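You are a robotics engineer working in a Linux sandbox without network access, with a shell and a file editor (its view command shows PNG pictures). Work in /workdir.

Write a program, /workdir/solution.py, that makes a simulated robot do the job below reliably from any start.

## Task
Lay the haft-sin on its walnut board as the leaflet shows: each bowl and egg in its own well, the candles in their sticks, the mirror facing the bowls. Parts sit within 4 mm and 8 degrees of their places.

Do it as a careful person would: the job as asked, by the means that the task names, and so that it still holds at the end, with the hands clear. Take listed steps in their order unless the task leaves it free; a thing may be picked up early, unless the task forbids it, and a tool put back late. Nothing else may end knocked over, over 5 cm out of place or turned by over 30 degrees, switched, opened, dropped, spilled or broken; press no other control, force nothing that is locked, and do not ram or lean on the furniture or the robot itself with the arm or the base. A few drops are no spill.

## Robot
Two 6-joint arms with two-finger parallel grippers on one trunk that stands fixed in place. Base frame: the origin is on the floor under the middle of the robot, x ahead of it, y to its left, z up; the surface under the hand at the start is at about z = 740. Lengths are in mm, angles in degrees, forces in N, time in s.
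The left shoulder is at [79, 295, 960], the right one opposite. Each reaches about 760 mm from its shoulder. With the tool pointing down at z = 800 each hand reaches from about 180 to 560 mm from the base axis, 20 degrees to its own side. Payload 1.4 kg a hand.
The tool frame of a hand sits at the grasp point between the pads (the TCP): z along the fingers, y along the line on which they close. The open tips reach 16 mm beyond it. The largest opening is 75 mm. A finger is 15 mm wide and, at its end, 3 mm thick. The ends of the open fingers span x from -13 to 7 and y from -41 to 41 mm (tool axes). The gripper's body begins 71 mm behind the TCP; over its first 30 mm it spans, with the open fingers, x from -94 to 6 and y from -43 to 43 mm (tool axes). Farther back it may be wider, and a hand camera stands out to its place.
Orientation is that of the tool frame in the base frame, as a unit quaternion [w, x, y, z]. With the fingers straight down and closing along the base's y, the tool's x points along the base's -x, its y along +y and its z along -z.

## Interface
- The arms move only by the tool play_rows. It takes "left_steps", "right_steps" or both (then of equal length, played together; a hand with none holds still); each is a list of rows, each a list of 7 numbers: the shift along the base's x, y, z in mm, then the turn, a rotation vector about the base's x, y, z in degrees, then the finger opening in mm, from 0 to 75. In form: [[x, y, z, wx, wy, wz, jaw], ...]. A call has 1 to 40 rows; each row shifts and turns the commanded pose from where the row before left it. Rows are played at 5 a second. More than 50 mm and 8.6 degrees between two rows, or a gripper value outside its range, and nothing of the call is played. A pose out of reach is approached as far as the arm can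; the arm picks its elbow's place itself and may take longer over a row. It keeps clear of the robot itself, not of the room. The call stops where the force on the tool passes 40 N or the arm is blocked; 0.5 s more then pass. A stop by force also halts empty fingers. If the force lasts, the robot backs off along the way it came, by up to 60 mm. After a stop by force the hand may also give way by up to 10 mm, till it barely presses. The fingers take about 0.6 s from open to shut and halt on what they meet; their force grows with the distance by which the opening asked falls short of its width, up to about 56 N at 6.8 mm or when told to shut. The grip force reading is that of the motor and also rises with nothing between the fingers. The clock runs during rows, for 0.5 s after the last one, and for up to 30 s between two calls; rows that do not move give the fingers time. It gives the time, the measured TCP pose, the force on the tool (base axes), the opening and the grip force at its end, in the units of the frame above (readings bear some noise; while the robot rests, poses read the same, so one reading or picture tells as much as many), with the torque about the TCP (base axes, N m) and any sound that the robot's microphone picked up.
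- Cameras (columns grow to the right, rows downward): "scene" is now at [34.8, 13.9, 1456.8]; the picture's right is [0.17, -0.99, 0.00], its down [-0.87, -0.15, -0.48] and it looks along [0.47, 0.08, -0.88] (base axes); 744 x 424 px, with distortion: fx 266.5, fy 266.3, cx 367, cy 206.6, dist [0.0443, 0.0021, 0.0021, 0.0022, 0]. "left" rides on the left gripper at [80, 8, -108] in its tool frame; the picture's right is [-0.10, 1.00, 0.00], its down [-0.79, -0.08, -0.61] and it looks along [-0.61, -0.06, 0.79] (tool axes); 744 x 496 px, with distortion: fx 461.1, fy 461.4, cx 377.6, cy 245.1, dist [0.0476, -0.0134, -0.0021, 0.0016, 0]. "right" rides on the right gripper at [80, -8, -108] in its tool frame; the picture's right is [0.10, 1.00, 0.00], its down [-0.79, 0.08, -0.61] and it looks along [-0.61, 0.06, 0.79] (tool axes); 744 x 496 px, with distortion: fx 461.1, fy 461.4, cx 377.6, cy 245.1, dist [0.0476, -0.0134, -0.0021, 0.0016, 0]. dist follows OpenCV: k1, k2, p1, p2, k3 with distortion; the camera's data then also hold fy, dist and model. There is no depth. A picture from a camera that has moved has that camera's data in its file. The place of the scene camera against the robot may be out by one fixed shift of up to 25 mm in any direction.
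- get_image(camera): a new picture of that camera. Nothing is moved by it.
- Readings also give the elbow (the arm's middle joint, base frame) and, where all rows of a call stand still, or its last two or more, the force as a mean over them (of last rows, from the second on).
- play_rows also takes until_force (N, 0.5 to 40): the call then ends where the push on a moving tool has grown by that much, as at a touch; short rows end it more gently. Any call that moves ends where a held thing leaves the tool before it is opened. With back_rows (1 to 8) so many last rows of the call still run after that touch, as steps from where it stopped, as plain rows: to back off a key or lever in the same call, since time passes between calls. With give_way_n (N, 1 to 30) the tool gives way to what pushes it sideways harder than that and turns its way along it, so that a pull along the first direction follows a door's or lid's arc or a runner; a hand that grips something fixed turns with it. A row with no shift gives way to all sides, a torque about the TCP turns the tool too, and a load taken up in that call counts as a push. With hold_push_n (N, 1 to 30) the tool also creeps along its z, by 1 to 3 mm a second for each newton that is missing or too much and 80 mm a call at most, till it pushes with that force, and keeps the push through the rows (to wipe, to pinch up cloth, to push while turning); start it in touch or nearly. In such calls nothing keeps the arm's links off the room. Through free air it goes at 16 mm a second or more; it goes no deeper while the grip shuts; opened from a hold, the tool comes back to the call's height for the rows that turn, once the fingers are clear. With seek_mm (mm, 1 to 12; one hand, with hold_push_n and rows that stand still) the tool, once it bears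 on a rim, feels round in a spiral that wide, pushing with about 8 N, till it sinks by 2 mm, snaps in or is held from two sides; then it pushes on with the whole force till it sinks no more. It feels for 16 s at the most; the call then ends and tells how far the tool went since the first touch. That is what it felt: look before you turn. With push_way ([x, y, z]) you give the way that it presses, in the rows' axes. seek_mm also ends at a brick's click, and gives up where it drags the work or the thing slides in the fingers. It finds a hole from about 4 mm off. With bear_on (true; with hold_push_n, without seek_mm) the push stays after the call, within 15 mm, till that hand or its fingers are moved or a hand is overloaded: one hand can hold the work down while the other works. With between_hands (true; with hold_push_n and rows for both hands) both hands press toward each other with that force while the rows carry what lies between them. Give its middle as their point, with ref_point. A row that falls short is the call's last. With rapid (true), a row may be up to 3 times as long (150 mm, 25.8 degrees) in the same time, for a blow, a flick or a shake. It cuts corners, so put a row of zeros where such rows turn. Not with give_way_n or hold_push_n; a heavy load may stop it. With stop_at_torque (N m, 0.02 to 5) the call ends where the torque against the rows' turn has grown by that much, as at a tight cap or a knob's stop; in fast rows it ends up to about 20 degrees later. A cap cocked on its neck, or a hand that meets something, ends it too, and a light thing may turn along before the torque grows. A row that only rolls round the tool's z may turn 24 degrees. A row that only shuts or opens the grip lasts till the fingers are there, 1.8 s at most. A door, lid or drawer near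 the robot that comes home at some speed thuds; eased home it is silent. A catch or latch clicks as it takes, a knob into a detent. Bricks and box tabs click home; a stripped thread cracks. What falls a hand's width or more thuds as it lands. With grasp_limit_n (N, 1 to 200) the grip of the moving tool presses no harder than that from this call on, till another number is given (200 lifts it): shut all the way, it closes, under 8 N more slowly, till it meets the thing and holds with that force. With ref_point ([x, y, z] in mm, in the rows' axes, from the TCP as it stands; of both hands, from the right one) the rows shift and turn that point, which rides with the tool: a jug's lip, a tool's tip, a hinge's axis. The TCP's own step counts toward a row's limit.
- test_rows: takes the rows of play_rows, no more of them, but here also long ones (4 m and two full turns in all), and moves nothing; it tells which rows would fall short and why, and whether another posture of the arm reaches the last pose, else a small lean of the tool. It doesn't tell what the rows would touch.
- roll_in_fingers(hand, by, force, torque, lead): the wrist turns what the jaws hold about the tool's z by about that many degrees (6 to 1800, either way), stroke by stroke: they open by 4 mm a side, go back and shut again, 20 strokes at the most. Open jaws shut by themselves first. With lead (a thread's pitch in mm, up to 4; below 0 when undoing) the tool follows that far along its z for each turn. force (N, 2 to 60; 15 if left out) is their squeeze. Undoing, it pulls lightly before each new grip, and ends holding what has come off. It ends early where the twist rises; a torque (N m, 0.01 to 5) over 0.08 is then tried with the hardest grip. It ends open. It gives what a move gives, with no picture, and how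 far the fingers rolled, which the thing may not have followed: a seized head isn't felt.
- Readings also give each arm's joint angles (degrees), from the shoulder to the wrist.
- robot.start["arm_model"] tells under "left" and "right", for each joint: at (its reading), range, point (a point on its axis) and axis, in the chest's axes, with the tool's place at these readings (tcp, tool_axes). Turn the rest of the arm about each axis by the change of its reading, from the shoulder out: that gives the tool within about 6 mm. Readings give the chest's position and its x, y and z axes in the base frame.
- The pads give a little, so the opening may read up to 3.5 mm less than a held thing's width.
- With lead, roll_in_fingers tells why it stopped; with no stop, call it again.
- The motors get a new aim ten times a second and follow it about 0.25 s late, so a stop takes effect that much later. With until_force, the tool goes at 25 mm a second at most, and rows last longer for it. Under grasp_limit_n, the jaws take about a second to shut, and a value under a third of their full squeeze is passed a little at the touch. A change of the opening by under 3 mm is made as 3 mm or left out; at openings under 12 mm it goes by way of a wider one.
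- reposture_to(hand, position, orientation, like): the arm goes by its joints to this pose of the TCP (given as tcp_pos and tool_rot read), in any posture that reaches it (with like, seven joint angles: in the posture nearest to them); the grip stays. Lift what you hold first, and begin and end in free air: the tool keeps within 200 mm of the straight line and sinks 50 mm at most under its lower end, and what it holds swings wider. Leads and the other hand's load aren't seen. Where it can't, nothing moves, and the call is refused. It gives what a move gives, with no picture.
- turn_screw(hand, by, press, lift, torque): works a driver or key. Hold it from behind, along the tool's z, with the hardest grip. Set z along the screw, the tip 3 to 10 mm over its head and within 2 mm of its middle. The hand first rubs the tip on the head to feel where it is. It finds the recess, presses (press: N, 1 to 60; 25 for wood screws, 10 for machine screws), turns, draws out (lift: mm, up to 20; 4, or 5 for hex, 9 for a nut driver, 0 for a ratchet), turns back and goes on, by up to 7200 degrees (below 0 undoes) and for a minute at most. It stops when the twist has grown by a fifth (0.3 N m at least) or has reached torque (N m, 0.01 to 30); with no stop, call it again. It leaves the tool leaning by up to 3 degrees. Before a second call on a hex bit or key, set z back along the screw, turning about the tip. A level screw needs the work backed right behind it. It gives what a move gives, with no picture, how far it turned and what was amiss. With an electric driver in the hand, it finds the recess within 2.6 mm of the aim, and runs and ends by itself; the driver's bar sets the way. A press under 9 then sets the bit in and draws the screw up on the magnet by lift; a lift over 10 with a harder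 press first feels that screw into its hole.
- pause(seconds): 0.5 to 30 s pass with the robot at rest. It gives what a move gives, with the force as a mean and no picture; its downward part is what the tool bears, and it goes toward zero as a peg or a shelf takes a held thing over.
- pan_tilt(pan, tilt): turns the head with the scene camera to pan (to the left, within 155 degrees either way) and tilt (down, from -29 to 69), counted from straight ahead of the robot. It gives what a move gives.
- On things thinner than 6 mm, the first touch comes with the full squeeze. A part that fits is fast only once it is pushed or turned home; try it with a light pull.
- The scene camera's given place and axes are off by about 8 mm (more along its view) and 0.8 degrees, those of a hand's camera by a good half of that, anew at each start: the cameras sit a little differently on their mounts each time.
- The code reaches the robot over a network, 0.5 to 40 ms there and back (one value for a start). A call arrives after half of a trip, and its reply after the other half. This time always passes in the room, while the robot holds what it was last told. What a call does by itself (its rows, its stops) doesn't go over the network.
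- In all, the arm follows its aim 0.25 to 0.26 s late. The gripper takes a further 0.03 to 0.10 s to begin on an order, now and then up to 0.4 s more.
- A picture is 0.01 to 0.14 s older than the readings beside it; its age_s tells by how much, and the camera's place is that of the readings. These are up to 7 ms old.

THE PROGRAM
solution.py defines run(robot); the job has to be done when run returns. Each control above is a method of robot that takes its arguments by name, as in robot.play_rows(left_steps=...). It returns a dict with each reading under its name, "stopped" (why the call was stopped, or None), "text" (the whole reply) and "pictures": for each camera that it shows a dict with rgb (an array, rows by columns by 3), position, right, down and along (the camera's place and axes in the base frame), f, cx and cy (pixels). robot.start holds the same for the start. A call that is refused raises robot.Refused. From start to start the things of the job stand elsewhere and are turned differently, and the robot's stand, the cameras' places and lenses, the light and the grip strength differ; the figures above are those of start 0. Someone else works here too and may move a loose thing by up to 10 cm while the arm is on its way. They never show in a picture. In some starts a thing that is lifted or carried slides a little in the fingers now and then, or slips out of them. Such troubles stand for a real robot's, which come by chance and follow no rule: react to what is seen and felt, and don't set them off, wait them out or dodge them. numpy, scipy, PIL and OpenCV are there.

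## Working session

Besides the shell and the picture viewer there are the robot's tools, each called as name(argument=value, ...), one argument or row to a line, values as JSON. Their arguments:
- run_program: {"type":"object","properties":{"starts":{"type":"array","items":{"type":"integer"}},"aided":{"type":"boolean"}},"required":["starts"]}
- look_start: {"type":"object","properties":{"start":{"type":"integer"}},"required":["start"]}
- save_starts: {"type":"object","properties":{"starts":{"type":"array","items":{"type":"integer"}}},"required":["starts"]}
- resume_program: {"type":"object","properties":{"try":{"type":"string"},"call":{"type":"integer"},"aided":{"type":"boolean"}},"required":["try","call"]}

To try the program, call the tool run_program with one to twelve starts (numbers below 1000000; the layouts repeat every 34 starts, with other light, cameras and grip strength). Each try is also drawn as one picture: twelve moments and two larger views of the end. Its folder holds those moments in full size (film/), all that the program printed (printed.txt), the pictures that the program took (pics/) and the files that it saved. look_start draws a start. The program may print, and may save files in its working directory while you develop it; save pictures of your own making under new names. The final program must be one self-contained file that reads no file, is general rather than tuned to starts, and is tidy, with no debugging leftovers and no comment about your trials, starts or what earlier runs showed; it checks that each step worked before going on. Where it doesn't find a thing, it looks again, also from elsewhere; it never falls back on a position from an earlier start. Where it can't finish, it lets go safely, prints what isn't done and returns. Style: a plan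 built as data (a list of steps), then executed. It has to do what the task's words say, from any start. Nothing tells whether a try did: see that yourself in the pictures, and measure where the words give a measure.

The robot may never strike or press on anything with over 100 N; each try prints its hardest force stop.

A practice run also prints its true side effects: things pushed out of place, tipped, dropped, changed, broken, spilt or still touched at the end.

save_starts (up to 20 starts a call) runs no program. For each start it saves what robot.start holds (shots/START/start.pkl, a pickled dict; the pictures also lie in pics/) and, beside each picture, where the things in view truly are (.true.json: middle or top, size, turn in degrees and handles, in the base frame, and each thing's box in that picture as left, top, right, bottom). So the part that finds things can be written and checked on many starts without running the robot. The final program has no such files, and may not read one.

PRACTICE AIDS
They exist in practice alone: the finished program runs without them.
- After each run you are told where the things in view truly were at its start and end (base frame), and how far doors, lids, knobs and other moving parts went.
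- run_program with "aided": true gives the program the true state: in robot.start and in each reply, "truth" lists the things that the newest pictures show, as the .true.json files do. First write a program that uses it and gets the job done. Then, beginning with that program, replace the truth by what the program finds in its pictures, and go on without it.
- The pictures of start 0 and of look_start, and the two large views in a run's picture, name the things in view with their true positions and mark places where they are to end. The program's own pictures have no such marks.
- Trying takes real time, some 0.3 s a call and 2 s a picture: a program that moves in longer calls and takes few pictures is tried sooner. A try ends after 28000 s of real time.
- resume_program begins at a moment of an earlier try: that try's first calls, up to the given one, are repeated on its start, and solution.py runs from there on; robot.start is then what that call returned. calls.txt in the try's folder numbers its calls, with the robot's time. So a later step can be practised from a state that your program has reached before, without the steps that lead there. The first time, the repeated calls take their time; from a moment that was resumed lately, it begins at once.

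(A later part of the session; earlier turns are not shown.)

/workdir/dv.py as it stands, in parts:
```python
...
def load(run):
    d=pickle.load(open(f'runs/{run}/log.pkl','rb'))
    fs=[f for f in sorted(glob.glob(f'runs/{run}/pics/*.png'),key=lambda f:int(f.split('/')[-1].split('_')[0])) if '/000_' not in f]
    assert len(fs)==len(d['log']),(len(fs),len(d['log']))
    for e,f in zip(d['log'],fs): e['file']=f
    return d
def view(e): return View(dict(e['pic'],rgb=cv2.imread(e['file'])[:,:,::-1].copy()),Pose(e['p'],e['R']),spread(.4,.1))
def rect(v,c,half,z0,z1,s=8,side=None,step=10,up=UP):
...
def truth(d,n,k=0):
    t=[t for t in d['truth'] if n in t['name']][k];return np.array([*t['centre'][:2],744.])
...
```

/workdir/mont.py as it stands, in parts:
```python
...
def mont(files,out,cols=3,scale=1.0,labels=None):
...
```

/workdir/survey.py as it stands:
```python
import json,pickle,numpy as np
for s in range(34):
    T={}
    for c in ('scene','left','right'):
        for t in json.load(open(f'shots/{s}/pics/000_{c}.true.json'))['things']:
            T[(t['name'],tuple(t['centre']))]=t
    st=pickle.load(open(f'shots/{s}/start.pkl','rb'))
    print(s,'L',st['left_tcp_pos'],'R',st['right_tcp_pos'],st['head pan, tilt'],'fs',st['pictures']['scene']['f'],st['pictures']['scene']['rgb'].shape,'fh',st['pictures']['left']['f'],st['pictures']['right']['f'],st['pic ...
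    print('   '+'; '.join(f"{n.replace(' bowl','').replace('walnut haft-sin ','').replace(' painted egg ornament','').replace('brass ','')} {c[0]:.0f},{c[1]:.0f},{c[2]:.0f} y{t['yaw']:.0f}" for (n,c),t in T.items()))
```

```bash
cd /workdir; cat src/c_view.py; cat dv.py mont.py build.sh exp_common.py exp1.py
```

```text
# ---------------------------------------------------------------- pictures

class View:
    """One picture with its lens, the camera's pose and that pose's covariance."""

    def __init__(self, picture, pose, cov):
        self.rgb = np.asarray(picture["rgb"])
        self.height, self.width = self.rgb.shape[:2]
        self.focal = np.array([picture["f"], picture.get("fy", picture["f"])])
        self.centre = np.array([picture["cx"], picture["cy"]])
        self.dist = picture.get("dist", np.zeros(5))
        self.pose, self.cov = pose, cov
        self.log = np.log(cv2.GaussianBlur(self.rgb.astype(np.float32), (0, 0), 0.6) + 25)
        self.fingers = np.zeros((self.height, self.width), np.uint8)

    def pixels(self, local):
        """Pixels of points given in the camera's frame."""
        depth = np.maximum(local[..., 2], 5.0)
        x, y = np.clip(local[..., 0] / depth, -1.8, 1.8), np.clip(local[..., 1] / depth, -1.8, 1.8)
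        k1, k2, p1, p2, k3 = self.dist
        r2 = x * x + y * y
        radial = 1 + r2 * (k1 + np.minimum(r2, 2) * (k2 + r2 * k3))
        return np.stack([x * radial + 2 * p1 * x * y + p2 * (r2 + 2 * x * x),
                         y * radial + p1 * (r2 + 2 * y * y) + 2 * p2 * x * y], -1) * self.focal + self.centre

    def project(self, points):
        return self.pixels(self.pose.local(points))

    def inside(self, uv, border=5):
        return ((uv >= border) & (uv < np.array([self.width, self.height]) - 1 - border)).all(-1)

    def at(self, image, uv):
        """Nearest-pixel values."""
        return image[np.clip(np.round(uv[..., 1]).astype(int), 0, self.height - 1),
                     np.clip(np.round(uv[..., 0]).astype(int), 0, self.width - 1)]

    def cover(self, hulls, grow=0):
        """Mask of the pixels that these convex point sets (base frame) take up."""
        mask = np.zeros((self.height, self.width), np.uint8)
        for hull in hulls:
            local = self.pose.local(hull)
            if (local[:, 2] > 10).sum() > 2:
                uv = np.round(self.pixels(local[local[:, 2] > 10])).astype(np.int32)
                cv2.fillConvexPoly(mask, cv2.convexHull(uv), 1)
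        return cv2.dilate(mask, np.ones((2 * grow + 1, 2 * grow + 1), np.uint8))

    def edge_marks(self, frame, points, tangents, outward):
        """Pixels and outward normals of contour points of a frame given relative to the camera."""
        local = frame(points)
        uv = self.pixels(local)
        along = self.pixels(local + 0.1 * tangents @ frame.R.T) - uv
        normal = unit(np.stack([along[:, 1], -along[:, 0]], -1))
        away = ((self.pixels(local + 0.1 * outward @ frame.R.T) - uv) * normal).sum(1)
        return uv, normal * np.where(away < 0, -1, 1)[:, None]

    def profiles(self, image, uv, normal, offsets):
        """Values of an image across the contour, averaged a little along it."""
        side = np.stack([normal[:, 1], -normal[:, 0]], -1)[:, None]
        grid = uv[:, None] + offsets[None, :, None] * normal[:, None]
        maps = [(grid + k * side).astype(np.float32) for k in (-1, 0, 1)]
        return sum(cv2.remap(image, m, None, cv2.INTER_LINEAR, borderMode=cv2.BORDER_REPLICATE) for m in maps) / 3


def peaks(response, offsets):
    """Strongest local maximum of each row: its offset and its height."""
    inner = response[:, 1:-1]
    inner = np.where((inner >= response[:, :-2]) & (inner >= response[:, 2:]), inner, -1e9)
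    rows, best = np.arange(len(response)), inner.argmax(1) + 1
    a, b, c = response[rows, best - 1], response[rows, best], response[rows, best + 1]
    shift = np.clip(0.5 * (a - c) / np.minimum(a - 2 * b + c, -1e-9), -1, 1)
    return offsets[best] + shift * (offsets[1] - offsets[0]), inner.max(1)


def adjust(pose, misses, prior, prior_cov, noise, width):
    """Robust Gauss-Newton fit of a pose to pixel misses, held by a prior. Also gives the data's information."""
    stiffness = np.linalg.inv(prior_cov)
    probes = np.diag([.01, .01, .01, 1e-4, 1e-4, 1e-4])
    for scale in (4 * width, 2 * width, width, width, width):
        miss = misses(pose)
        slope = np.array([(misses(pose.moved(d)) - miss) / d.sum() for d in probes]).T
        weighted = slope.T / (1 + (miss / scale) ** 2) / noise ** 2
        information = weighted @ slope
        pose = pose.moved(-np.linalg.solve(information + stiffness, weighted @ miss + stiffness @ (pose - prior)))
    return pose, information


# ---------------------------------------------------------------- the board

# Board frame: origin in the middle of its top, x toward the mirror, y to the left.
BOARD_HALF = np.array([115.0, 170.0])
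WELLS = {"garlic": (-72, 120), "sumac": (-72, 40), "coins": (-72, -40), "senjed": (-72, -120),
         "apple": (4, 80), "sprouts": (4, 0), "samanu": (4, -80), "pink egg": (4, 143), "yellow egg": (4, -143),
         "left stick": (78, 112), "right stick": (78, -112)}


def board_marks():
    """Contour points on the brass rings, the labels and the rim: point, tangent, bright-to-dark way, is ring, group."""
    groups = []
    angle = np.arange(32) * np.pi / 16
    radial = np.c_[np.cos(angle), np.sin(angle), 0 * angle]

    def side(centre, outward, half, count):
        tangent = np.cross(UP, outward)
        points = centre + np.linspace(-half, half, count)[:, None] * tangent
        return np.c_[points, np.tile(np.r_[tangent, outward, 0], (count, 1))]

    for name, (x, y) in WELLS.items():
        radius = 13.9 if "egg" in name else 21.37 if "stick" in name else 17.87
        groups.append(np.c_[[x, y, 0.45] + radius * radial, np.cross(UP, radial), radial, np.ones(32)])
        if radius == 17.87:
            centre = np.array([x - 32.05, y, 0])
            groups.append(np.vstack([side(centre + way * size, way, half, count) for way, size, half, count in (
                (radial[0], 5.8, 25, 10), (radial[16], 5.8, 25, 10), (radial[8], 28.27, 3, 4), (radial[24], 28.27, 3, 4))]))
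    groups.append(np.vstack([side(radial[0] * 115, -radial[0], 160, 16), side(radial[8] * 170, -radial[8], 105, 12),
                             side(radial[24] * 170, -radial[24], 105, 12)]))
    marks = np.vstack(groups)
    return (marks[:, :3], marks[:, 3:6], marks[:, 6:9], marks[:, 9] > 0,
            np.concatenate([[k] * len(g) for k, g in enumerate(groups)]))


MARKS = board_marks()


def match_board(view, camera, hidden, reach):
    """Match each ring and label within `reach` pixels: their middles on the board and in the picture."""
    points, tangents, outward, is_ring, group = MARKS
    smooth = cv2.GaussianBlur(view.log[..., 1], (0, 0), 1.5)
    gx, gy = (cv2.Sobel(smooth, cv2.CV_32F, *d) / 8 for d in ((1, 0), (0, 1)))
    maps = [gx, gy] + [cv2.Sobel(g, cv2.CV_32F, *d) / 8 for g, d in ((gx, (1, 0)), (gx, (0, 1)), (gy, (0, 1)))]
    pad = reach + 31
    maps = np.pad(np.stack(maps, -1) * (1 - hidden)[..., None], ((pad, pad), (pad, pad), (0, 0)))
    uv, normal = view.edge_marks(camera.inv(), points, tangents, outward)
    near, scores = view.inside(uv, -30), {}
    for k in range(group.max()):
        members = np.nonzero((group == k) & near)[0]
        if len(members) > 12:
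            scores[k] = 0
            for i in members:
                (u, v), (x, y) = np.round(uv[i]).astype(int) + pad, normal[i]
                kernel = [0, 0, -50 * x * x, -100 * x * y, -50 * y * y] if is_ring[i] else [-10 * x, -10 * y, 0, 0, 0]
                window = maps[v - reach:v + reach + 1, u - reach:u + reach + 1]
                scores[k] = scores[k] + np.clip(window @ np.float32(kernel), -0.3, 1) / 30
    middles, found = [], []
    if scores:
        total = cv2.GaussianBlur(sum(cv2.dilate(s, np.ones((13, 13))) for s in scores.values()), (0, 0), 3)
        shifts = np.moveaxis(np.mgrid[-reach:reach + 1, -reach:reach + 1][::-1], 0, -1).reshape(-1, 2)
        agreement = np.exp(-((shifts - shifts[total.argmax()]) ** 2).sum(1) / 650)
        for k, score in scores.items():
            best = (score.ravel() * agreement).argmax()
            if score.ravel()[best] > 0.3:
                middles.append(points[group == k].mean(0))
                found.append(view.pixels(camera.local(middles[-1])) + shifts[best])
    return np.array(middles), np.array(found)


def track_board(view, prior, prior_cov, hidden, reaches=()):
    """Camera pose in the board's frame from the board's edges, with its information; None if they don't fit."""
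    points, tangents, outward, is_ring, _ = MARKS
    camera = prior
    for reach in reaches:
        middles, found = match_board(view, camera, hidden, reach)
        if len(middles) < 3:
            return None
        camera, _ = adjust(camera, lambda c: (view.pixels(c.local(middles)) - found).ravel(), prior, prior_cov, 2, 2)
    green = np.ascontiguousarray(view.log[..., 1])
    for reach in (6, 3, 2):
        uv, normal = view.edge_marks(camera.inv(), points, tangents, outward)
        offsets = np.arange(-reach - 5, reach + 5.1, 0.5)
        profile = view.profiles(green, uv, normal, offsets)
        response = np.where(is_ring[:, None], -200 * gaussian_filter1d(profile, 2.4, order=2),
                            -33 * gaussian_filter1d(profile, 1.6, order=1))
        shift, strength = peaks(response[:, 9:-9], offsets[9:-9])
        visible = view.inside(uv, 6) & (view.at(hidden, uv) == 0)
        good = visible & (strength > 0.6)
        if good.sum() < 30:
            return None
        found = (uv + normal * shift[:, None])[good]

        def misses(c):
            return ((view.pixels(c.local(points[good])) - found) * normal[good]).sum(1)

        camera, information = adjust(camera, misses, prior, prior_cov, 1.0, 0.5)
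    fitting = (np.abs(misses(camera)) < 0.8).sum()
    return (camera, information, fitting) if fitting > max(30, 0.45 * visible.sum()) else None


def calibrate(arm, sightings):
    """Fit the arm's calibration to sightings (motor angles, lean, camera pose, covariance) of its camera."""
    for _ in range(3 if len(sightings) < 12 else 1):
        information = np.diag(CAL_SPREAD ** -2.0)
        pull = information @ (CAL_MEAN - arm.cal)
        for q, lean, seen, cov in sightings:
            camera, slope = arm.camera(q, lean)
            miss, weight = seen - camera, np.linalg.inv(cov + spread(0.35, 0.08))
            if len(sightings) >= 12:
                weight = weight / (1 + miss @ weight @ miss / 30)
            information = information + slope.T @ weight @ slope
            pull = pull + slope.T @ weight @ miss
        arm.cal_cov = np.linalg.inv(information)
        arm.cal = arm.cal + arm.cal_cov @ pull


import sys,glob,pickle,json,os
from mont import mont
exec(''.join(open(f).read() for f in sorted(glob.glob('/workdir/src/*.py'))))
np.set_printoptions(precision=2,suppress=True,linewidth=200)
def load(run):
    d=pickle.load(open(f'runs/{run}/log.pkl','rb'))
    fs=[f for f in sorted(glob.glob(f'runs/{run}/pics/*.png'),key=lambda f:int(f.split('/')[-1].split('_')[0])) if '/000_' not in f]
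    assert len(fs)==len(d['log']),(len(fs),len(d['log']))
    for e,f in zip(d['log'],fs): e['file']=f
    return d
def view(e): return View(dict(e['pic'],rgb=cv2.imread(e['file'])[:,:,::-1].copy()),Pose(e['p'],e['R']),spread(.4,.1))
def rect(v,c,half,z0,z1,s=8,side=None,step=10,up=UP):
    c=np.array(c,float)
    if side is None: side=unit(np.cross(c-v.pose.p,UP))
    a,b=np.meshgrid(np.arange(-half*s,half*s)/s,z1-np.arange((z1-z0)*s)/s)
    uv=v.project(c+a[...,None]*side+b[...,None]*up).astype(np.float32)
    im=cv2.remap(v.rgb[:,:,::-1],uv,None,cv2.INTER_CUBIC).copy();o=im.copy()
    for x in range(-half//step*step,half,step): cv2.line(o,((x+half)*s,0),((x+half)*s,9999),(0,255,0));cv2.putText(im,str(x),((x+half)*s,12),0,.45,(0,0,255),1)
    for z in range(z0//step*step,z1,step): cv2.line(o,(0,(z1-z)*s),(9999,(z1-z)*s),(0,255,0));cv2.putText(im,str(z),(0,(z1-z)*s),0,.45,(0,0,255),1)
    return cv2.addWeighted(im,.65,o,.35,0)
def truth(d,n,k=0):
    t=[t for t in d['truth'] if n in t['name']][k];return np.array([*t['centre'][:2],744.])
def arms(d,s):
    class Rb: start=pickle.load(open(f'shots/{s}/start.pkl','rb'))
    A={h:Arm(Rb,h) for h in('left','right')}
    for h,a in A.items(): a.cal=d['cal'][h];a.camera_design=Pose(*d['design'][h])
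    return A
import sys,cv2,numpy as np
def mont(files,out,cols=3,scale=1.0,labels=None):
    ims=[cv2.imread(f) if isinstance(f,str) else f for f in files]
    h=max(i.shape[0] for i in ims); w=max(i.shape[1] for i in ims)
    rows=(len(ims)+cols-1)//cols
    M=np.zeros((rows*h,cols*w,3),np.uint8)
    for k,i in enumerate(ims):
        M[k//cols*h:k//cols*h+i.shape[0],k%cols*w:k%cols*w+i.shape[1]]=i
        if labels: cv2.putText(M,str(labels[k]),(k%cols*w+5,k//cols*h+20),0,0.7,(0,255,255),2)
    if scale!=1: M=cv2.resize(M,None,fx=scale,fy=scale,interpolation=cv2.INTER_AREA if scale<1 else cv2.INTER_CUBIC)
    cv2.imwrite(out,M)
if __name__=='__main__':
    mont(sys.argv[4:],sys.argv[1],int(sys.argv[2]),float(sys.argv[3]),labels=[f.split('/')[-1][:-4] for f in sys.argv[4:]])
#!/bin/bash
# usage: build.sh file...   (concatenates the sources into solution.py)
cd /workdir; cat "$@" > solution.py; python3 -m py_compile solution.py && wc -l solution.py
import pickle
np.set_printoptions(precision=2,suppress=True,linewidth=200)
class Exp:
    def __init__(s,robot):
        s.robot=robot;s.arms={h:Arm(robot,h) for h in('left','right')};s.log=[];s.sight={h:[] for h in s.arms}
        s.T={}
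        for t in robot.start['truth']: s.T.setdefault(t['name'],[]).append(t)
        B=s.T['walnut haft-sin board'][0];s.board=Pose.upright(np.array(B['centre'])+[0,0,11],(B['yaw']+90)*DEG)
    def goto(s,h,p,pitch,head,speed=250,jaw=None,line=False):
        a=s.arms[h];t=Pose(p,tool_axes(pitch*DEG,head*DEG));q=a.solve(t.p,t.R)
        if a.room(q)<2: print('unreachable',h,p,pitch,head,np.degrees(q));return None
        a.follow(a.line(t) if line else np.linspace(a.q,q,8)[1:],speed,jaw);return t
    def radial(s,h,p): d=np.array(p)-s.arms[h].root;return np.degrees(np.arctan2(d[1],d[0]))
    def park(s,h):
        g=s.arms[h].side;s.goto(h,[230,500*g,990],10,45*g)
    def look(s,h,tag,board=True):
        a=s.arms[h];pic=s.robot.get_image(camera=h)['pictures'][h]
        cam,S=a.camera(a.q,a.lean);cov=S@a.cal_cov@S.T+spread(.35,.08);v=View(pic,cam,cov)
        im=v.rgb;hid=cv2.dilate((cv2.morphologyEx((cv2.GaussianBlur(im,(0,0),1.5)[:,:,0]<np.percentile(im[:,:,0],55)*.55).astype(np.uint8),cv2.MORPH_OPEN,np.ones((13,13)))),np.ones((9,9)))
        o=None
        if board:
            Q=np.kron(np.eye(2),s.board.R)
            o=track_board(v,s.board.inv()@cam,Q.T@cov@Q*4,hid,(50,14) if len(s.sight[h])<4 else (14,))
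        if o:
            seen=s.board@o[0];s.sight[h].append((a.q,a.lean,seen,Q@np.linalg.inv(o[1]+np.linalg.inv(spread(30,5)))@Q.T));calibrate(a,s.sight[h])
            d=seen-cam;print(h,tag,o[2],'pred err',d[:3],d[3:]/DEG);v.pose=seen
        s.log.append(dict(cam=h,tag=tag,pic={k:x for k,x in pic.items() if k!='rgb'},p=v.pose.p,R=v.pose.R,q=a.q,lean=a.lean,width=a.width,tracked=bool(o),all={k:(b.q,b.lean,b.width) for k,b in s.arms.items()}))
        return v
    def calib(s,h):
        g=s.arms[h].side;B=s.board.p
        for dx,dy,z,pitch,dh in((-110,60,990,5,0),(-60,-60,900,25,-25),(-130,110,900,5,30),(-170,20,870,35,20),(-40,90,930,15,-45),(-90,0,850,20,0)):
            p=B+[dx,dy*g,z-B[2]]
            if s.goto(h,p,pitch,s.radial(h,p)*.6+dh*g*.6): s.look(h,'cal')
    def save(s): pickle.dump(dict(log=s.log,truth=s.robot.start['truth'],cal={h:a.cal for h,a in s.arms.items()},design={h:(a.camera_design.p,a.camera_design.R) for h,a in s.arms.items()}),open('log.pkl','wb'))
def run(robot):
    X=Exp(robot)
    try: body(X)
    finally: X.save()
def body(X):
    for h in X.arms: X.park(h)
    for h in X.arms:
        a=X.arms[h];g=a.side;X.calib(h);B=X.board.p
        rng=np.random.default_rng(1)
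        for k in range(4):
            p=B+[rng.uniform(-80,20),rng.uniform(0,90)*g,90]
            t=X.goto(h,p+[0,0,40],25,X.radial(h,p)*.8);t=t.raised(-40);a.follow(a.line(t),80)
            o=[]
            for i in range(5):
                o.append(a.pose().p-t.p);ch,m=a.correction(t,Pose(),30,.5);a.nudge(ch)
            print('settle',*o)
            o=[]
            for i in range(5):
                t=t.raised(-4);ch,m=a.correction(t,Pose(),30,1);a.nudge(ch);o.append(a.pose().p-t.p)
            print('descend',*o,a.extra_lead.ravel()/DEG)
            X.look(h,'cal')
        X.goto(h,B+[-100,60*g,200],20,0)
        names=['garlic bowl','oleaster bowl','apple bowl','pudding bowl','sumac bowl','coin bowl','sprout bowl'] if g>0 else ['pink painted egg ornament','yellow painted egg ornament','brass candlestick','red candle','brass mirror foot','arched mirror']
        for n in names:
            c=np.array(X.T[n][0]['centre'])
            for pitch,dh,dist,z in((5,0,20,875),(25,-45,70,875),(25,45,70,875)):
                hd=X.radial(h,c)+dh;p=c-dist*np.array([np.cos(hd*DEG),np.sin(hd*DEG),0]);p[2]=z+(10 if g<0 else -35)
                if X.goto(h,p,pitch,hd): X.look(h,n,g*(c[1]-B[1])<280 and dh*g<0)
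        n=names[1] if g>0 else names[0];c=np.array(X.T[n][0]['centre'])
        for dy in(0,-90*g):
            X.goto(h,[c[0]-60,c[1]+dy,900],30,0)
            for pitch,z in((40,830),(45,800)):
                if X.goto(h,[c[0]-60,c[1]+dy,z],pitch,0,line=True): X.look(h,'low',False)
            X.goto(h,[c[0]-60,c[1]+dy,900],30,0,line=True)
        X.park(h)
    L,R=X.arms['left'],X.arms['right']
    X.goto('right',[330,-270,960],50,75)
    for hd in(0,-60,-110,60):
        if X.goto('left',[380,60,900],0,hd): X.look('right','hand',False)
    X.goto('left',[380,60,900],0,-15,jaw=20);L.play([],rest=3);X.look('right','hand',False)
    X.park('right');X.park('left')
```

View /workdir/start0/pics/000_scene.png

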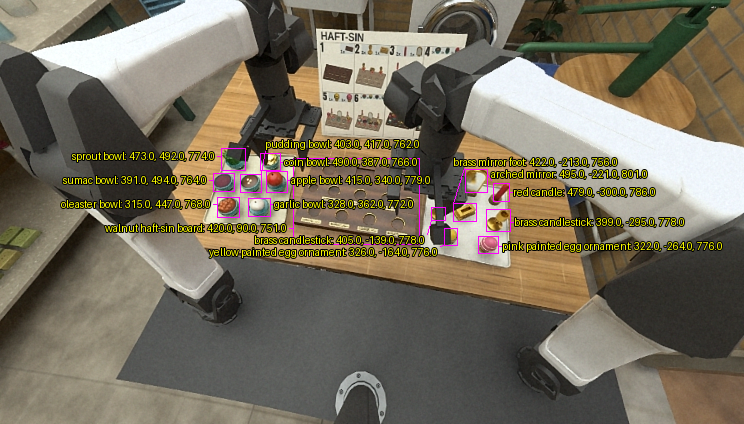

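```bash
cd /workdir; python3 survey.py | head -40; python3 -c "
import json
d=json.load(open('shots/0/pics/000_scene.true.json'))
for t in d if isinstance(d,list) else d.get('things',d): print(t)
"; ls runs/007_start33; ls runs/007_start33/pics | head -3
```

```text
0 L [328.8, 221.4, 1004.8] R [264.3, -58.4, 1005.7] [9.8, 61.4] fs 266.5 (424, 744, 3) fh 461.1 461.1 (496, 744, 3)
   board 420,90,751 y-90; garlic 328,362,772 y-81; sumac 391,494,764 y-81; coin 490,387,766 y-81; oleaster 315,447,768 y-81; apple 415,340,779 y-81; sprout 473,492,774 y-104; pudding 403,417,762 y-81; pink 322,-264,776 y-92; candlestick 405,-139,778 y-92; red candle 485,-140,786 y-92; yellow 326,-164,776 y-92; candlestick 399,-295,778 y-92; red candle 479,-300,786 y-92; mirror foot 422,-213,756 y-56; arched mirror 495,-221,801 y-92
1 L [327.4, 227.0, 1004.8] R [278.8, -438.7, 1002.3] [16.7, 62.0] fs 353.6 (424, 744, 3) fh 461.1 461.1 (496, 744, 3)
   board 416,93,751 y-95; garlic 332,369,772 y-90; sumac 415,489,764 y-90; coin 496,368,766 y-90; oleaster 332,455,768 y-90; apple 414,333,779 y-90; sprout 508,498,774 y-88; pudding 414,411,762 y-90; pink 337,-275,776 y-90; candlestick 415,-147,778 y-90; red candle 495,-145,786 y-90; yellow 337,-175,776 y-90; candlestick 415,-303,778 y-90; red candle 495,-305,786 y-90; mirror foot 427,-234,756 y-101; arched mirror 508,-225,801 y-90
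2 L [329.3, 224.1, 1005.4] R [273.0, -442.9, 1000.8] [3.3, 56.1] fs 267.2 (424, 744, 3) fh 461.1 461.1 (496, 744, 3)
   board 516,101,751 y-90; garlic 421,368,772 y-92; sumac 508,485,764 y-92; oleaster 424,454,768 y-92; apple 501,330,779 y-92; sprout 588,447,774 y-92; pudding 505,408,762 y-92; pink 436,-272,776 y-91; candlestick 516,-145,778 y-91; red candle 596,-145,786 y-91; yellow 438,-172,776 y-91; candlestick 499,-288,778 y168; red candle 593,-305,786 y-91; mirror foot 515,-223,756 y-91; arched mirror 608,-225,801 y-91; cream tray 505,408,745 y-92
3 L [237.8, 477.4, 1012.2] R [276.6, -438.1, 1002.5] [4.6, 54.5] fs 346.1 (424, 744, 3) fh 461.1 461.1 (496, 744, 3)
   board 475,99,751 y-92; garlic 371,372,772 y-92; sumac 458,490,764 y-92; coin 535,365,766 y-92; oleaster 374,458,768 y-92; apple 452,334,779 y-92; sprout 557,478,774 y-72; pudding 455,412,762 y-92; pink 370,-272,776 y-93; candlestick 453,-148,778 y-93; red candle 533,-149,786 y-93; yellow 374,-172,776 y-93; candlestick 477,-303,778 y109; red candle 526,-309,786 y-93; mirror foot 450,-226,756 y-93; arched mirror 543,-230,801 y-93
4 L [247.9, 481.5, 1006.5] R [272.4, -443.6, 1001.8] [22.3, 60.8] fs 268.3 (424, 744, 3) fh 461.1 461.1 (496, 744, 3)
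   board 502,88,751 y-87; garlic 455,366,772 y-91; sumac 539,485,764 y-91; coin 619,363,766 y-91; oleaster 456,452,768 y-91; apple 536,329,779 y-91; sprout 643,476,774 y-172; pudding 538,407,762 y-91; pink 437,-275,776 y-90; candlestick 516,-148,778 y-90; red candle 596,-147,786 y-90; yellow 438,-175,776 y-90; candlestick 515,-304,778 y-90; red candle 595,-307,786 y-90; mirror foot 516,-226,756 y-90; arched mirror 609,-227,801 y-90
5 L [284.7, 182.3, 1005.1] R [276.1, -445.7, 1003.7] [8.5, 58.7] fs 352.7 (424, 744, 3) fh 461.1 461.1 (496, 744, 3)
   board 472,84,751 y-89; garlic 397,381,772 y-95; sumac 489,495,764 y-95; oleaster 404,466,768 y-95; apple 476,339,779 y-95; sprout 590,485,774 y71; pudding 482,417,762 y-95; pink 387,-275,776 y-90; candlestick 465,-147,778 y-90; red candle 545,-145,786 y-90; yellow 387,-175,776 y-90; candlestick 465,-303,778 y-90; red candle 545,-305,786 y-90; mirror foot 488,-209,756 y145; arched mirror 558,-225,801 y-90; cream tray 482,417,745 y-95
6 L [263.2, 64.9, 1007.9] R [246.2, -482.8, 1003.3] [-6.0, 59.7] fs 284.8 (424, 744, 3) fh 461.1 461.1 (496, 744, 3)
   board 456,-10,751 y-91; garlic 373,264,772 y-92; sumac 459,382,764 y-92; coin 537,258,766 y-92; oleaster 376,350,768 y-92; apple 454,226,779 y-92; sprout 550,377,774 y31; pudding 457,304,762 y-92; pink 387,-375,776 y-90; candlestick 465,-247,778 y-90; red candle 545,-245,786 y-90; yellow 387,-275,776 y-90; candlestick 456,-397,778 y87; red candle 545,-405,786 y-90; mirror foot 489,-338,756 y-167; arched mirror 558,-325,801 y-90
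7 L [310.6, 125.3, 1005.6] R [296.4, -153.6, 1028.2] [1.7, 61.1] fs 351.4 (424, 744, 3) fh 461.1 461.1 (496, 744, 3)
   board 415,48,751 y-89; garlic 316,329,772 y-94; sumac 406,444,764 y-94; coin 479,318,766 y-94; oleaster 322,414,768 y-94; apple 395,288,779 y-94; sprout 508,395,774 y19; pudding 400,366,762 y-94; pink 308,-315,776 y-96; candlestick 399,-196,778 y-96; red candle 479,-202,786 y-96; yellow 319,-215,776 y-96; candlestick 409,-368,778 y87; red candle 462,-361,786 y-96; mirror foot 391,-273,756 y-96; arched mirror 484,-283,801 y-96
8 L [261.3, 70.1, 1007.7] R [297.7, -149.7, 1005.8] [-4.2, 62.4] fs 309.2 (424, 744, 3) fh 461.1 461.1 (496, 744, 3)
   board 359,-14,751 y-91; garlic 286,275,772 y-93; sumac 375,391,764 y-93; coin 466,264,766 y-97; oleaster 291,361,768 y-93; apple 366,236,779 y-93; sprout 455,351,774 y-93; pudding 371,313,762 y-93; pink 288,-380,776 y-88; candlestick 362,-249,778 y-88; red candle 442,-244,786 y-88; yellow 285,-280,776 y-88; candlestick 347,-396,778 y100; red candle 447,-404,786 y-88; mirror foot 364,-327,756 y-88; arched mirror 457,-324,801 y-88
9 L [306.3, 131.0, 1005.9] R [261.0, -460.6, 1002.4] [4.9, 52.0] fs 325.1 (424, 744, 3) fh 461.1 461.1 (496, 744, 3)
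   board 504,37,751 y-88; garlic 425,325,772 y-92; sumac 512,443,764 y-92; coin 589,319,766 y-92; oleaster 429,411,768 y-92; apple 506,287,779 y-92; sprout 593,405,774 y-92; pudding 509,365,762 y-92; pink 437,-325,776 y-90; candlestick 515,-197,778 y-90; red candle 595,-195,786 y-90; yellow 437,-225,776 y-90; candlestick 520,-363,778 y-90; red candle 595,-355,786 y-90; mirror foot 526,-252,756 y11; arched mirror 608,-275,801 y-90
10 L [270.7, 54.2, 1006.8] R [283.8, -175.9, 1004.7] [-7.6, 52.5] fs 269.0 (424, 744, 3) fh 461.1 461.1 (496, 744, 3)
   board 421,0,751 y-89; garlic 338,276,772 y-94; sumac 427,391,764 y-94; coin 501,265,766 y-94; oleaster 343,361,768 y-94; apple 417,235,779 y-94; sprout 507,351,774 y-94; pudding 422,313,762 y-94; pink 345,-371,776 y-93; candlestick 430,-248,778 y-93; red candle 510,-251,786 y-93; yellow 350,-271,776 y-93; candlestick 421,-404,778 y-93; red candle 501,-410,786 y-93; mirror foot 425,-326,756 y-93; arched mirror 518,-331,801 y-93
11 L [309.0, 132.3, 1006.6] R [300.0, -156.0, 1010.6] [5.7, 62.5] fs 279.8 (424, 744, 3) fh 461.1 461.1 (496, 744, 3)
   board 400,43,751 y-94; garlic 315,330,772 y-96; sumac 410,442,764 y-96; coin 478,312,766 y-96; oleaster 324,416,768 y-96; apple 393,287,779 y-96; sprout 488,398,774 y-96; pudding 401,364,762 y-96; pink 337,-325,776 y-90; candlestick 415,-197,778 y-90; red candle 495,-195,786 y-90; yellow 337,-225,776 y-90; candlestick 415,-353,778 y-90; red candle 495,-355,786 y-90; mirror foot 415,-275,756 y-90; arched mirror 508,-275,801 y-90
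12 L [305.1, 127.5, 1006.7] R [260.1, -462.0, 1000.6] [-3.7, 65.5] fs 256.7 (424, 744, 3) fh 461.1 461.1 (496, 744, 3)
   board 438,43,751 y-90; garlic 363,315,772 y-91; sumac 447,435,764 y-91; coin 527,313,766 y-91; oleaster 364,401,768 y-91; apple 445,279,779 y-91; sprout 544,423,774 y104; pudding 446,357,762 y-91; pink 372,-319,776 y-95; candlestick 461,-198,778 y-95; red candle 541,-204,786 y-95; yellow 381,-219,776 y-95; candlestick 447,-354,778 y-95; red candle 526,-363,786 y-95; mirror foot 454,-276,756 y-95; arched mirror 547,-285,801 y-95
13 L [284.2, 423.8, 1003.4] R [232.6, -496.1, 1001.3] [-15.4, 49.2] fs 266.3 (424, 744, 3) fh 461.1 461.1 (496, 744, 3)
   board 511,-60,751 y-90; garlic 406,224,772 y-94; sumac 497,338,764 y-94; coin 570,211,766 y-94; oleaster 412,309,768 y-94; apple 485,183,779 y-94; sprout 601,343,774 y-52; pudding 491,260,762 y-94; pink 434,-425,776 y-89; candlestick 509,-295,778 y-89; red candle 589,-291,786 y-89; yellow 431,-325,776 y-89; candlestick 513,-451,778 y-89; red candle 593,-451,786 y-89; mirror foot 507,-357,756 y11; arched mirror 604,-371,801 y-89
14 L [258.8, 102.1, 1006.7] R [260.2, -464.8, 1002.4] [10.8, 61.2] fs 323.3 (424, 744, 3) fh 461.1 461.1 (496, 744, 3)
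   board 414,43,751 y-92; garlic 343,310,772 y-91; sumac 423,444,764 y-32; coin 507,306,766 y-91; oleaster 345,396,768 y-91; apple 425,273,779 y-91; sprout 509,392,774 y-91; pudding 426,351,762 y-91; pink 340,-320,776 y-91; candlestick 419,-193,778 y-91; red candle 499,-192,786 y-91; yellow 341,-220,776 y-91; candlestick 397,-348,778 y180; red candle 497,-352,786 y-91; mirror foot 418,-271,756 y-91; arched mirror 511,-272,801 y-91
15 L [279.1, 182.4, 1004.8] R [283.0, -437.0, 1001.8] [22.5, 54.0] fs 279.2 (424, 744, 3) fh 461.1 461.1 (496, 744, 3)
   board 421,96,751 y-92; garlic 356,366,772 y-87; sumac 431,492,764 y-87; coin 520,376,766 y-87; oleaster 351,452,768 y-87; apple 440,336,779 y-87; sprout 509,492,774 y-110; pudding 435,414,762 y-87; pink 329,-274,776 y-90; candlestick 406,-146,778 y-90; red candle 486,-143,786 y-90; yellow 328,-174,776 y-90; candlestick 396,-315,778 y-122; red candle 487,-303,786 y-90; mirror foot 406,-224,756 y-90; arched mirror 499,-223,801 y-90
16 L [263.6, 86.3, 1006.6] R [260.0, -460.2, 1001.1] [-2.6, 61.1] fs 289.2 (424, 744, 3) fh 461.1 461.1 (496, 744, 3)
   board 403,48,751 y-90; garlic 342,311,772 y-91; sumac 427,430,764 y-91; coin 506,307,766 y-91; oleaster 344,397,768 y-91; apple 423,274,779 y-91; sprout 510,433,774 y-127; pudding 425,352,762 y-91; pink 337,-325,776 y-90; candlestick 415,-197,778 y-90; red candle 495,-195,786 y-90; yellow 337,-225,776 y-90; candlestick 415,-353,778 y-90; red candle 495,-355,786 y-90; mirror foot 436,-264,756 y-1; arched mirror 508,-275,801 y-90
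17 L [255.7, 93.7, 1007.4] R [306.3, -147.3, 1010.0] [2.8, 62.3] fs 333.4 (424, 744, 3) fh 461.1 461.1 (496, 744, 3)
   board 390,46,751 y-92; garlic 338,312,772 y-90; sumac 420,433,764 y-90; coin 526,293,766 y83; oleaster 338,398,768 y-90; apple 420,277,779 y-90; sprout 497,409,774 y20; pudding 420,355,762 y-90; pink 337,-312,776 y-92; candlestick 420,-187,778 y-92; red candle 500,-189,786 y-92; yellow 341,-212,776 y-92; candlestick 441,-337,778 y-41; red candle 493,-349,786 y-92; mirror foot 436,-261,756 y-115; arched mirror 510,-269,801 y-92
18 L [339.4, 250.9, 1006.0] R [285.9, -416.1, 1001.9] [12.9, 64.0] fs 302.7 (424, 744, 3) fh 461.1 461.1 (496, 744, 3)
   board 461,144,751 y-93; garlic 383,409,772 y-90; sumac 464,530,764 y-90; coin 547,410,766 y-90; oleaster 382,495,768 y-90; apple 465,374,779 y-90; sprout 546,496,774 y-90; pudding 465,452,762 y-90; pink 398,-218,776 y-89; candlestick 474,-89,778 y-89; red candle 553,-85,786 y-89; yellow 396,-118,776 y-89; candlestick 476,-245,778 y-89; red candle 556,-245,786 y-89; mirror foot 475,-167,756 y-89; arched mirror 568,-165,801 y-89
19 L [262.5, 462.1, 1002.8] R [262.4, -462.0, 1002.0] [-8.7, 50.3] fs 306.1 (424, 744, 3) fh 461.1 461.1 (496, 744, 3)
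   board 504,45,751 y-89; garlic 418,320,772 y-94; sumac 508,435,764 y-94; coin 581,308,766 y-94; oleaster 424,406,768 y-94; apple 497,279,779 y-94; sprout 583,401,774 y154; pudding 503,357,762 y-94; pink 452,-332,776 y-85; candlestick 519,-198,778 y-85; red candle 599,-190,786 y-85; yellow 444,-232,776 y-85; candlestick 559,-363,778 y-92; red candle 612,-349,786 y-85; mirror foot 526,-276,756 y-85; arched mirror 618,-269,801 y-85
{'name': 'walnut haft-sin board', 'centre': [420.0, 90.0, 751.0], 'size': [340.0, 230.0, 22.0], 'yaw': -90.0, 'tilt': 0, 'foot_top_z': [740.0, 762.0], 'box': [293, 158, 419, 244]}
{'name': 'garlic bowl', 'centre': [328.0, 362.0, 772.0], 'size': [54.0, 54.0, 57.0], 'yaw': -81.0, 'tilt': 0, 'foot_top_z': [744.0, 801.0], 'box': [248, 198, 270, 216]}
{'name': 'sumac bowl', 'centre': [391.0, 494.0, 764.0], 'size': [54.0, 54.0, 41.0], 'yaw': -81.0, 'tilt': 0, 'foot_top_z': [744.0, 785.0], 'box': [213, 173, 234, 191]}
{'name': 'coin bowl', 'centre': [490.0, 387.0, 766.0], 'size': [54.0, 54.0, 45.0], 'yaw': -81.0, 'tilt': 0, 'foot_top_z': [744.0, 789.0], 'box': [260, 153, 280, 170]}
{'name': 'oleaster bowl', 'centre': [315.0, 447.0, 768.0], 'size': [54.0, 54.0, 49.0], 'yaw': -81.0, 'tilt': 0, 'foot_top_z': [744.0, 793.0], 'box': [217, 197, 239, 217]}
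{'name': 'apple bowl', 'centre': [415.0, 340.0, 779.0], 'size': [54.0, 54.0, 70.0], 'yaw': -81.0, 'tilt': 0, 'foot_top_z': [744.0, 814.0], 'box': [266, 171, 287, 192]}
{'name': 'sprout bowl', 'centre': [473.0, 492.0, 774.0], 'size': [54.0, 54.0, 60.0], 'yaw': -104.0, 'tilt': 0, 'foot_top_z': [744.0, 804.0], 'box': [221, 148, 245, 170]}
{'name': 'pudding bowl', 'centre': [403.0, 417.0, 762.0], 'size': [54.0, 54.0, 37.0], 'yaw': -81.0, 'tilt': 0, 'foot_top_z': [744.0, 781.0], 'box': [240, 174, 261, 192]}
{'name': 'pink painted egg ornament', 'centre': [322.0, -264.0, 776.0], 'size': [39.0, 39.0, 63.0], 'yaw': -92.0, 'tilt': 0, 'foot_top_z': [744.0, 807.0], 'box': [478, 236, 498, 253]}
{'name': 'brass candlestick', 'centre': [405.0, -139.0, 778.0], 'size': [40.0, 40.0, 68.0], 'yaw': -92.0, 'tilt': 0, 'foot_top_z': [744.0, 812.0], 'box': [431, 207, 445, 220]}
{'name': 'red candle', 'centre': [485.0, -140.0, 786.0], 'size': [16.0, 16.0, 85.0], 'yaw': -92.0, 'tilt': 0, 'foot_top_z': [744.0, 829.0]}
{'name': 'yellow painted egg ornament', 'centre': [326.0, -164.0, 776.0], 'size': [39.0, 39.0, 63.0], 'yaw': -92.0, 'tilt': 0, 'foot_top_z': [744.0, 807.0], 'box': [444, 228, 457, 245]}
{'name': 'brass candlestick', 'centre': [399.0, -295.0, 778.0], 'size': [40.0, 40.0, 68.0], 'yaw': -92.0, 'tilt': 0, 'foot_top_z': [744.0, 812.0], 'box': [486, 209, 510, 231]}
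{'name': 'red candle', 'centre': [479.0, -300.0, 786.0], 'size': [16.0, 16.0, 85.0], 'yaw': -92.0, 'tilt': 0, 'foot_top_z': [744.0, 829.0], 'box': [493, 183, 509, 201]}
{'name': 'brass mirror foot', 'centre': [422.0, -213.0, 756.0], 'size': [55.0, 32.0, 24.0], 'yaw': -56.0, 'tilt': 0, 'foot_top_z': [744.0, 767.0], 'box': [453, 203, 476, 221]}
{'name': 'arched mirror', 'centre': [495.0, -221.0, 801.0], 'size': [58.0, 8.0, 114.0], 'yaw': -92.0, 'tilt': 0, 'foot_top_z': [744.0, 858.0], 'box': [465, 169, 487, 192]}
calls.txt
film
film.png
log.pkl
pics
printed.txt
solution.py
000_left.json
000_left.png
000_right.jsonException ignored on flushing sys.stdout:
BrokenPipeError: [Errno 32] Broken pipe
```

```bash
cd /workdir; cat > t.py <<'E'
from dv import *
d=load('007_start33')
for t in d['truth']: print(t['name'],t['centre'],t['size'],t['yaw'])
mont([d['log'][i]['file'] for i in (52,53,54,55,56,57,58,59,60,61,62,49)],'v/m.png',3,.85,labels=[52,53,54,55,56,57,58,59,60,61,62,49])
E
python3 t.py
```

```text
walnut haft-sin board [415.0, -14.0, 751.0] [340.0, 230.0, 22.0] -92.0
garlic bowl [338.0, 262.0, 772.0] [54.0, 54.0, 57.0] -90.0
sumac bowl [420.0, 383.0, 764.0] [54.0, 54.0, 41.0] -90.0
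coin bowl [502.0, 262.0, 766.0] [54.0, 54.0, 45.0] -90.0
oleaster bowl [338.0, 348.0, 768.0] [54.0, 54.0, 49.0] -90.0
apple bowl [420.0, 227.0, 779.0] [54.0, 54.0, 70.0] -90.0
sprout bowl [502.0, 348.0, 774.0] [54.0, 54.0, 60.0] -90.0
pudding bowl [420.0, 305.0, 762.0] [54.0, 54.0, 37.0] -90.0
pink painted egg ornament [337.0, -375.0, 776.0] [39.0, 39.0, 63.0] -90.0
brass candlestick [415.0, -247.0, 778.0] [40.0, 40.0, 68.0] -90.0
red candle [495.0, -245.0, 786.0] [16.0, 16.0, 85.0] -90.0
yellow painted egg ornament [337.0, -275.0, 776.0] [39.0, 39.0, 63.0] -90.0
brass candlestick [395.0, -400.0, 778.0] [40.0, 40.0, 68.0] 21.0
red candle [495.0, -405.0, 786.0] [16.0, 16.0, 85.0] -90.0
brass mirror foot [415.0, -325.0, 756.0] [55.0, 32.0, 24.0] -90.0
arched mirror [508.0, -325.0, 801.0] [58.0, 8.0, 114.0] -90.0
```

View /workdir/v/m.png

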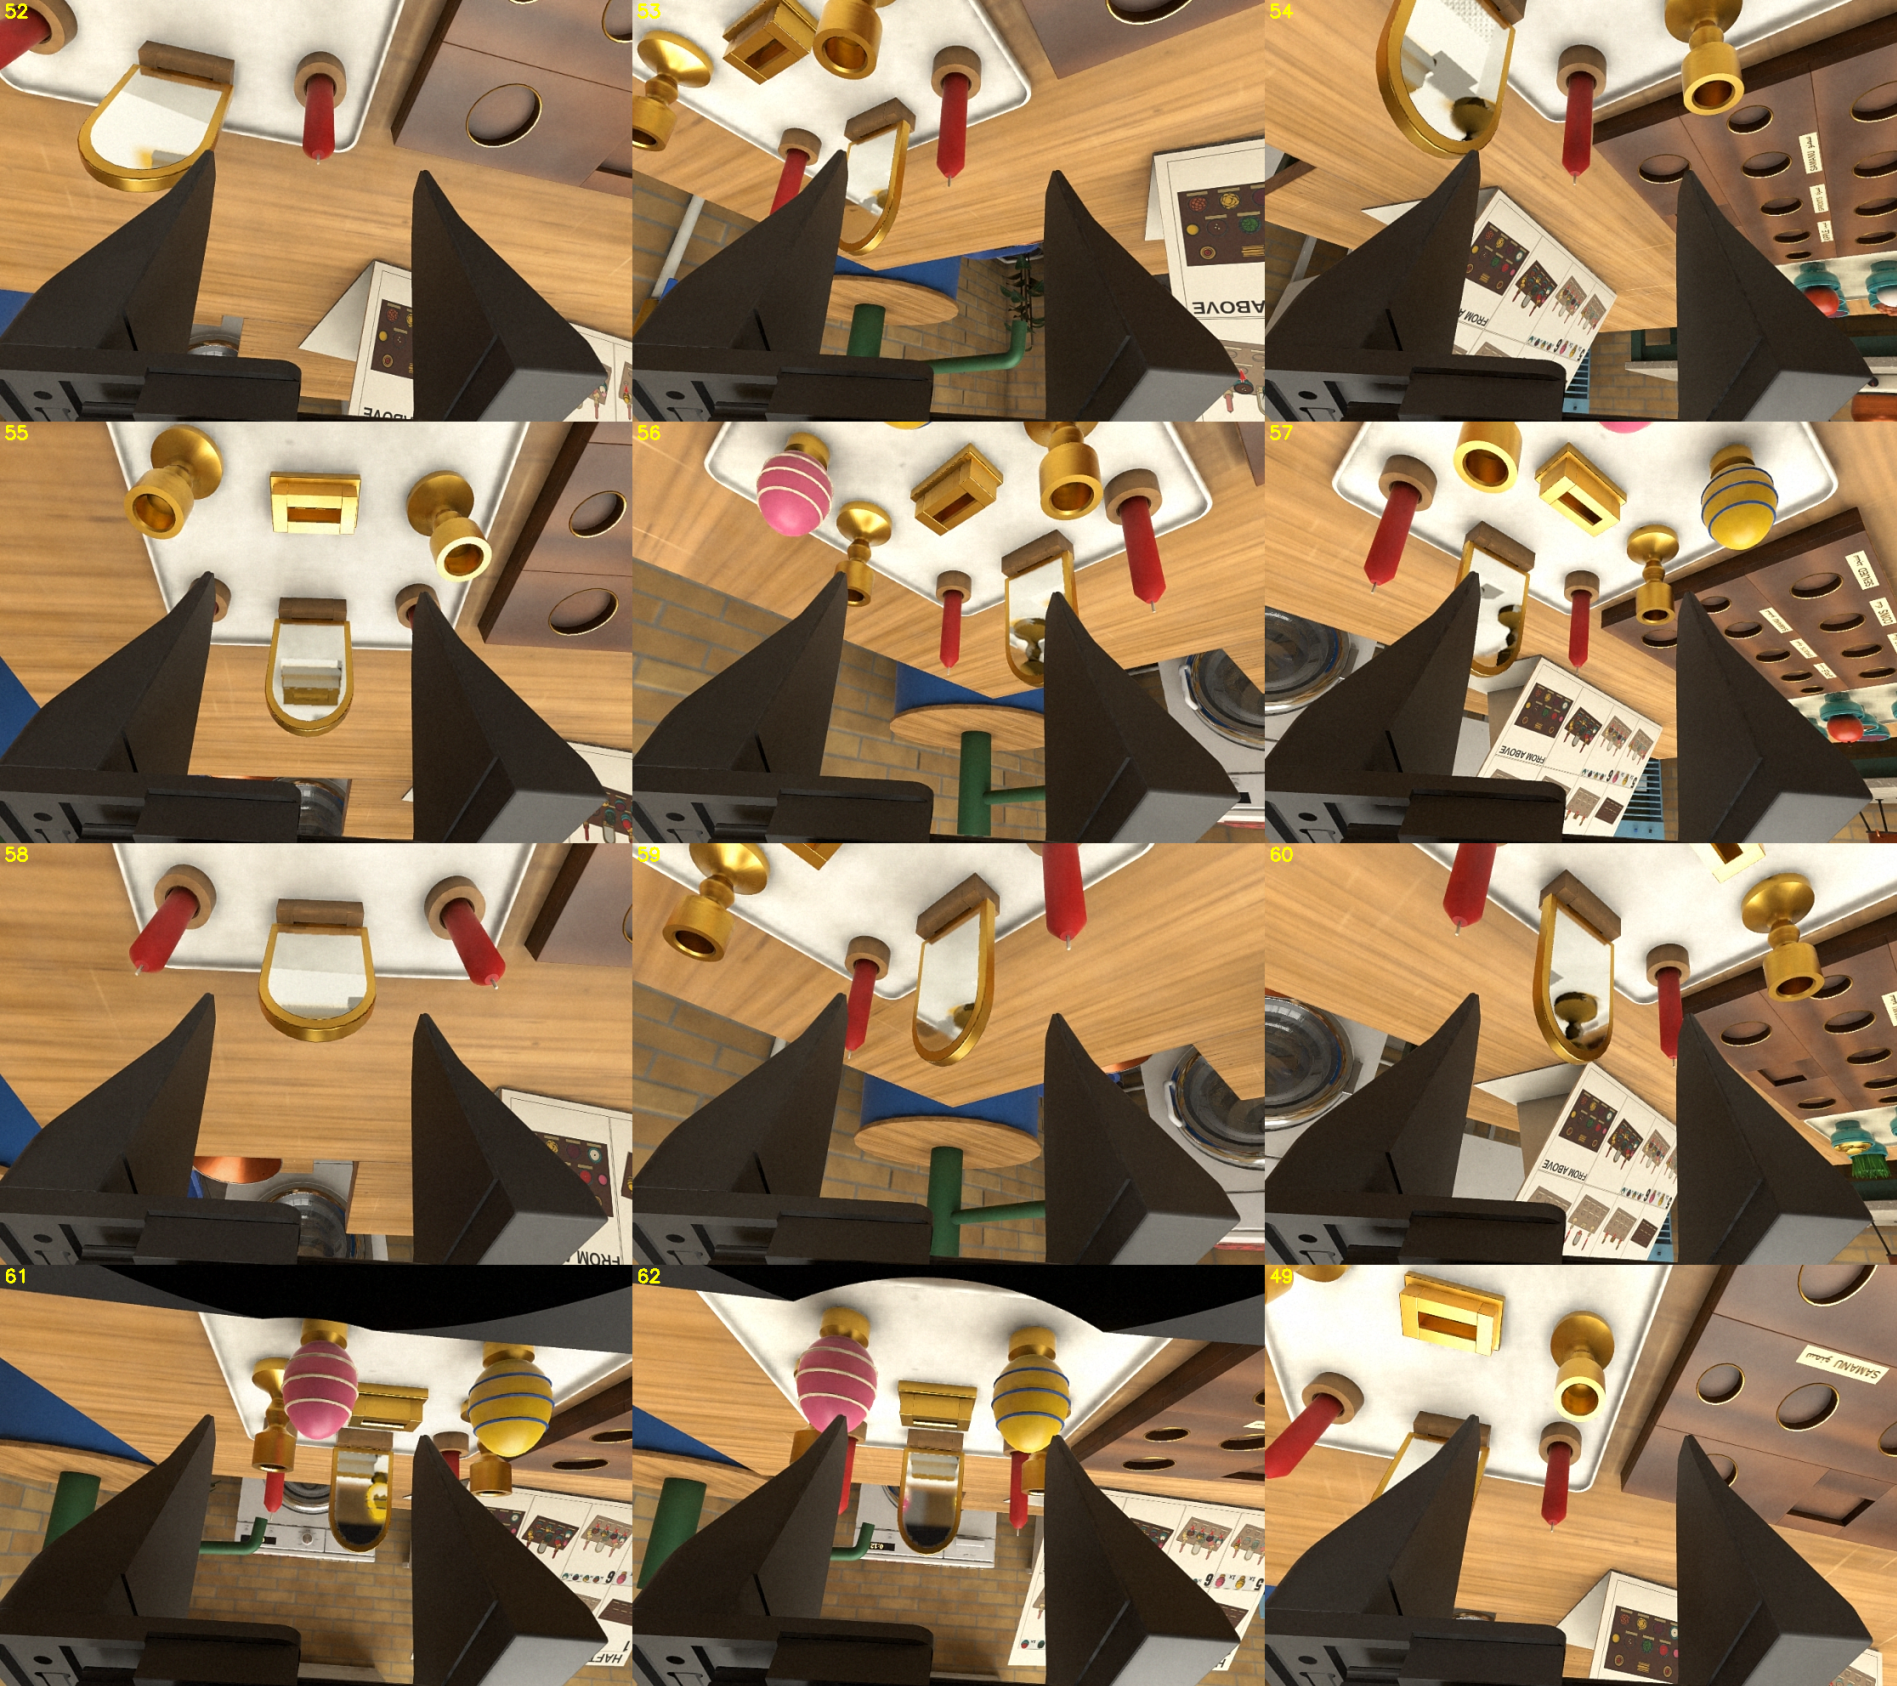

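```bash
cd /workdir; cat > t.py <<'E'
from dv import *
d=load('007_start33');L=d['log']
m=truth(d,'arched');c=truth(d,'red candle');f=truth(d,'mirror foot')
Y=np.array([0,1.,0]);X=np.array([1.,0,0])
ims=[rect(view(L[62]),m-4*X,40,-5,125,6,Y),rect(view(L[55]),m-4*X,40,-5,125,6,Y),rect(view(L[59]),m-4*X,40,-5,125,6,Y),rect(view(L[54]),c,40,-5,125,6)]
mont(ims,'v/m.png',4,1)
E
python3 t.py
```

```text
(no output)
```

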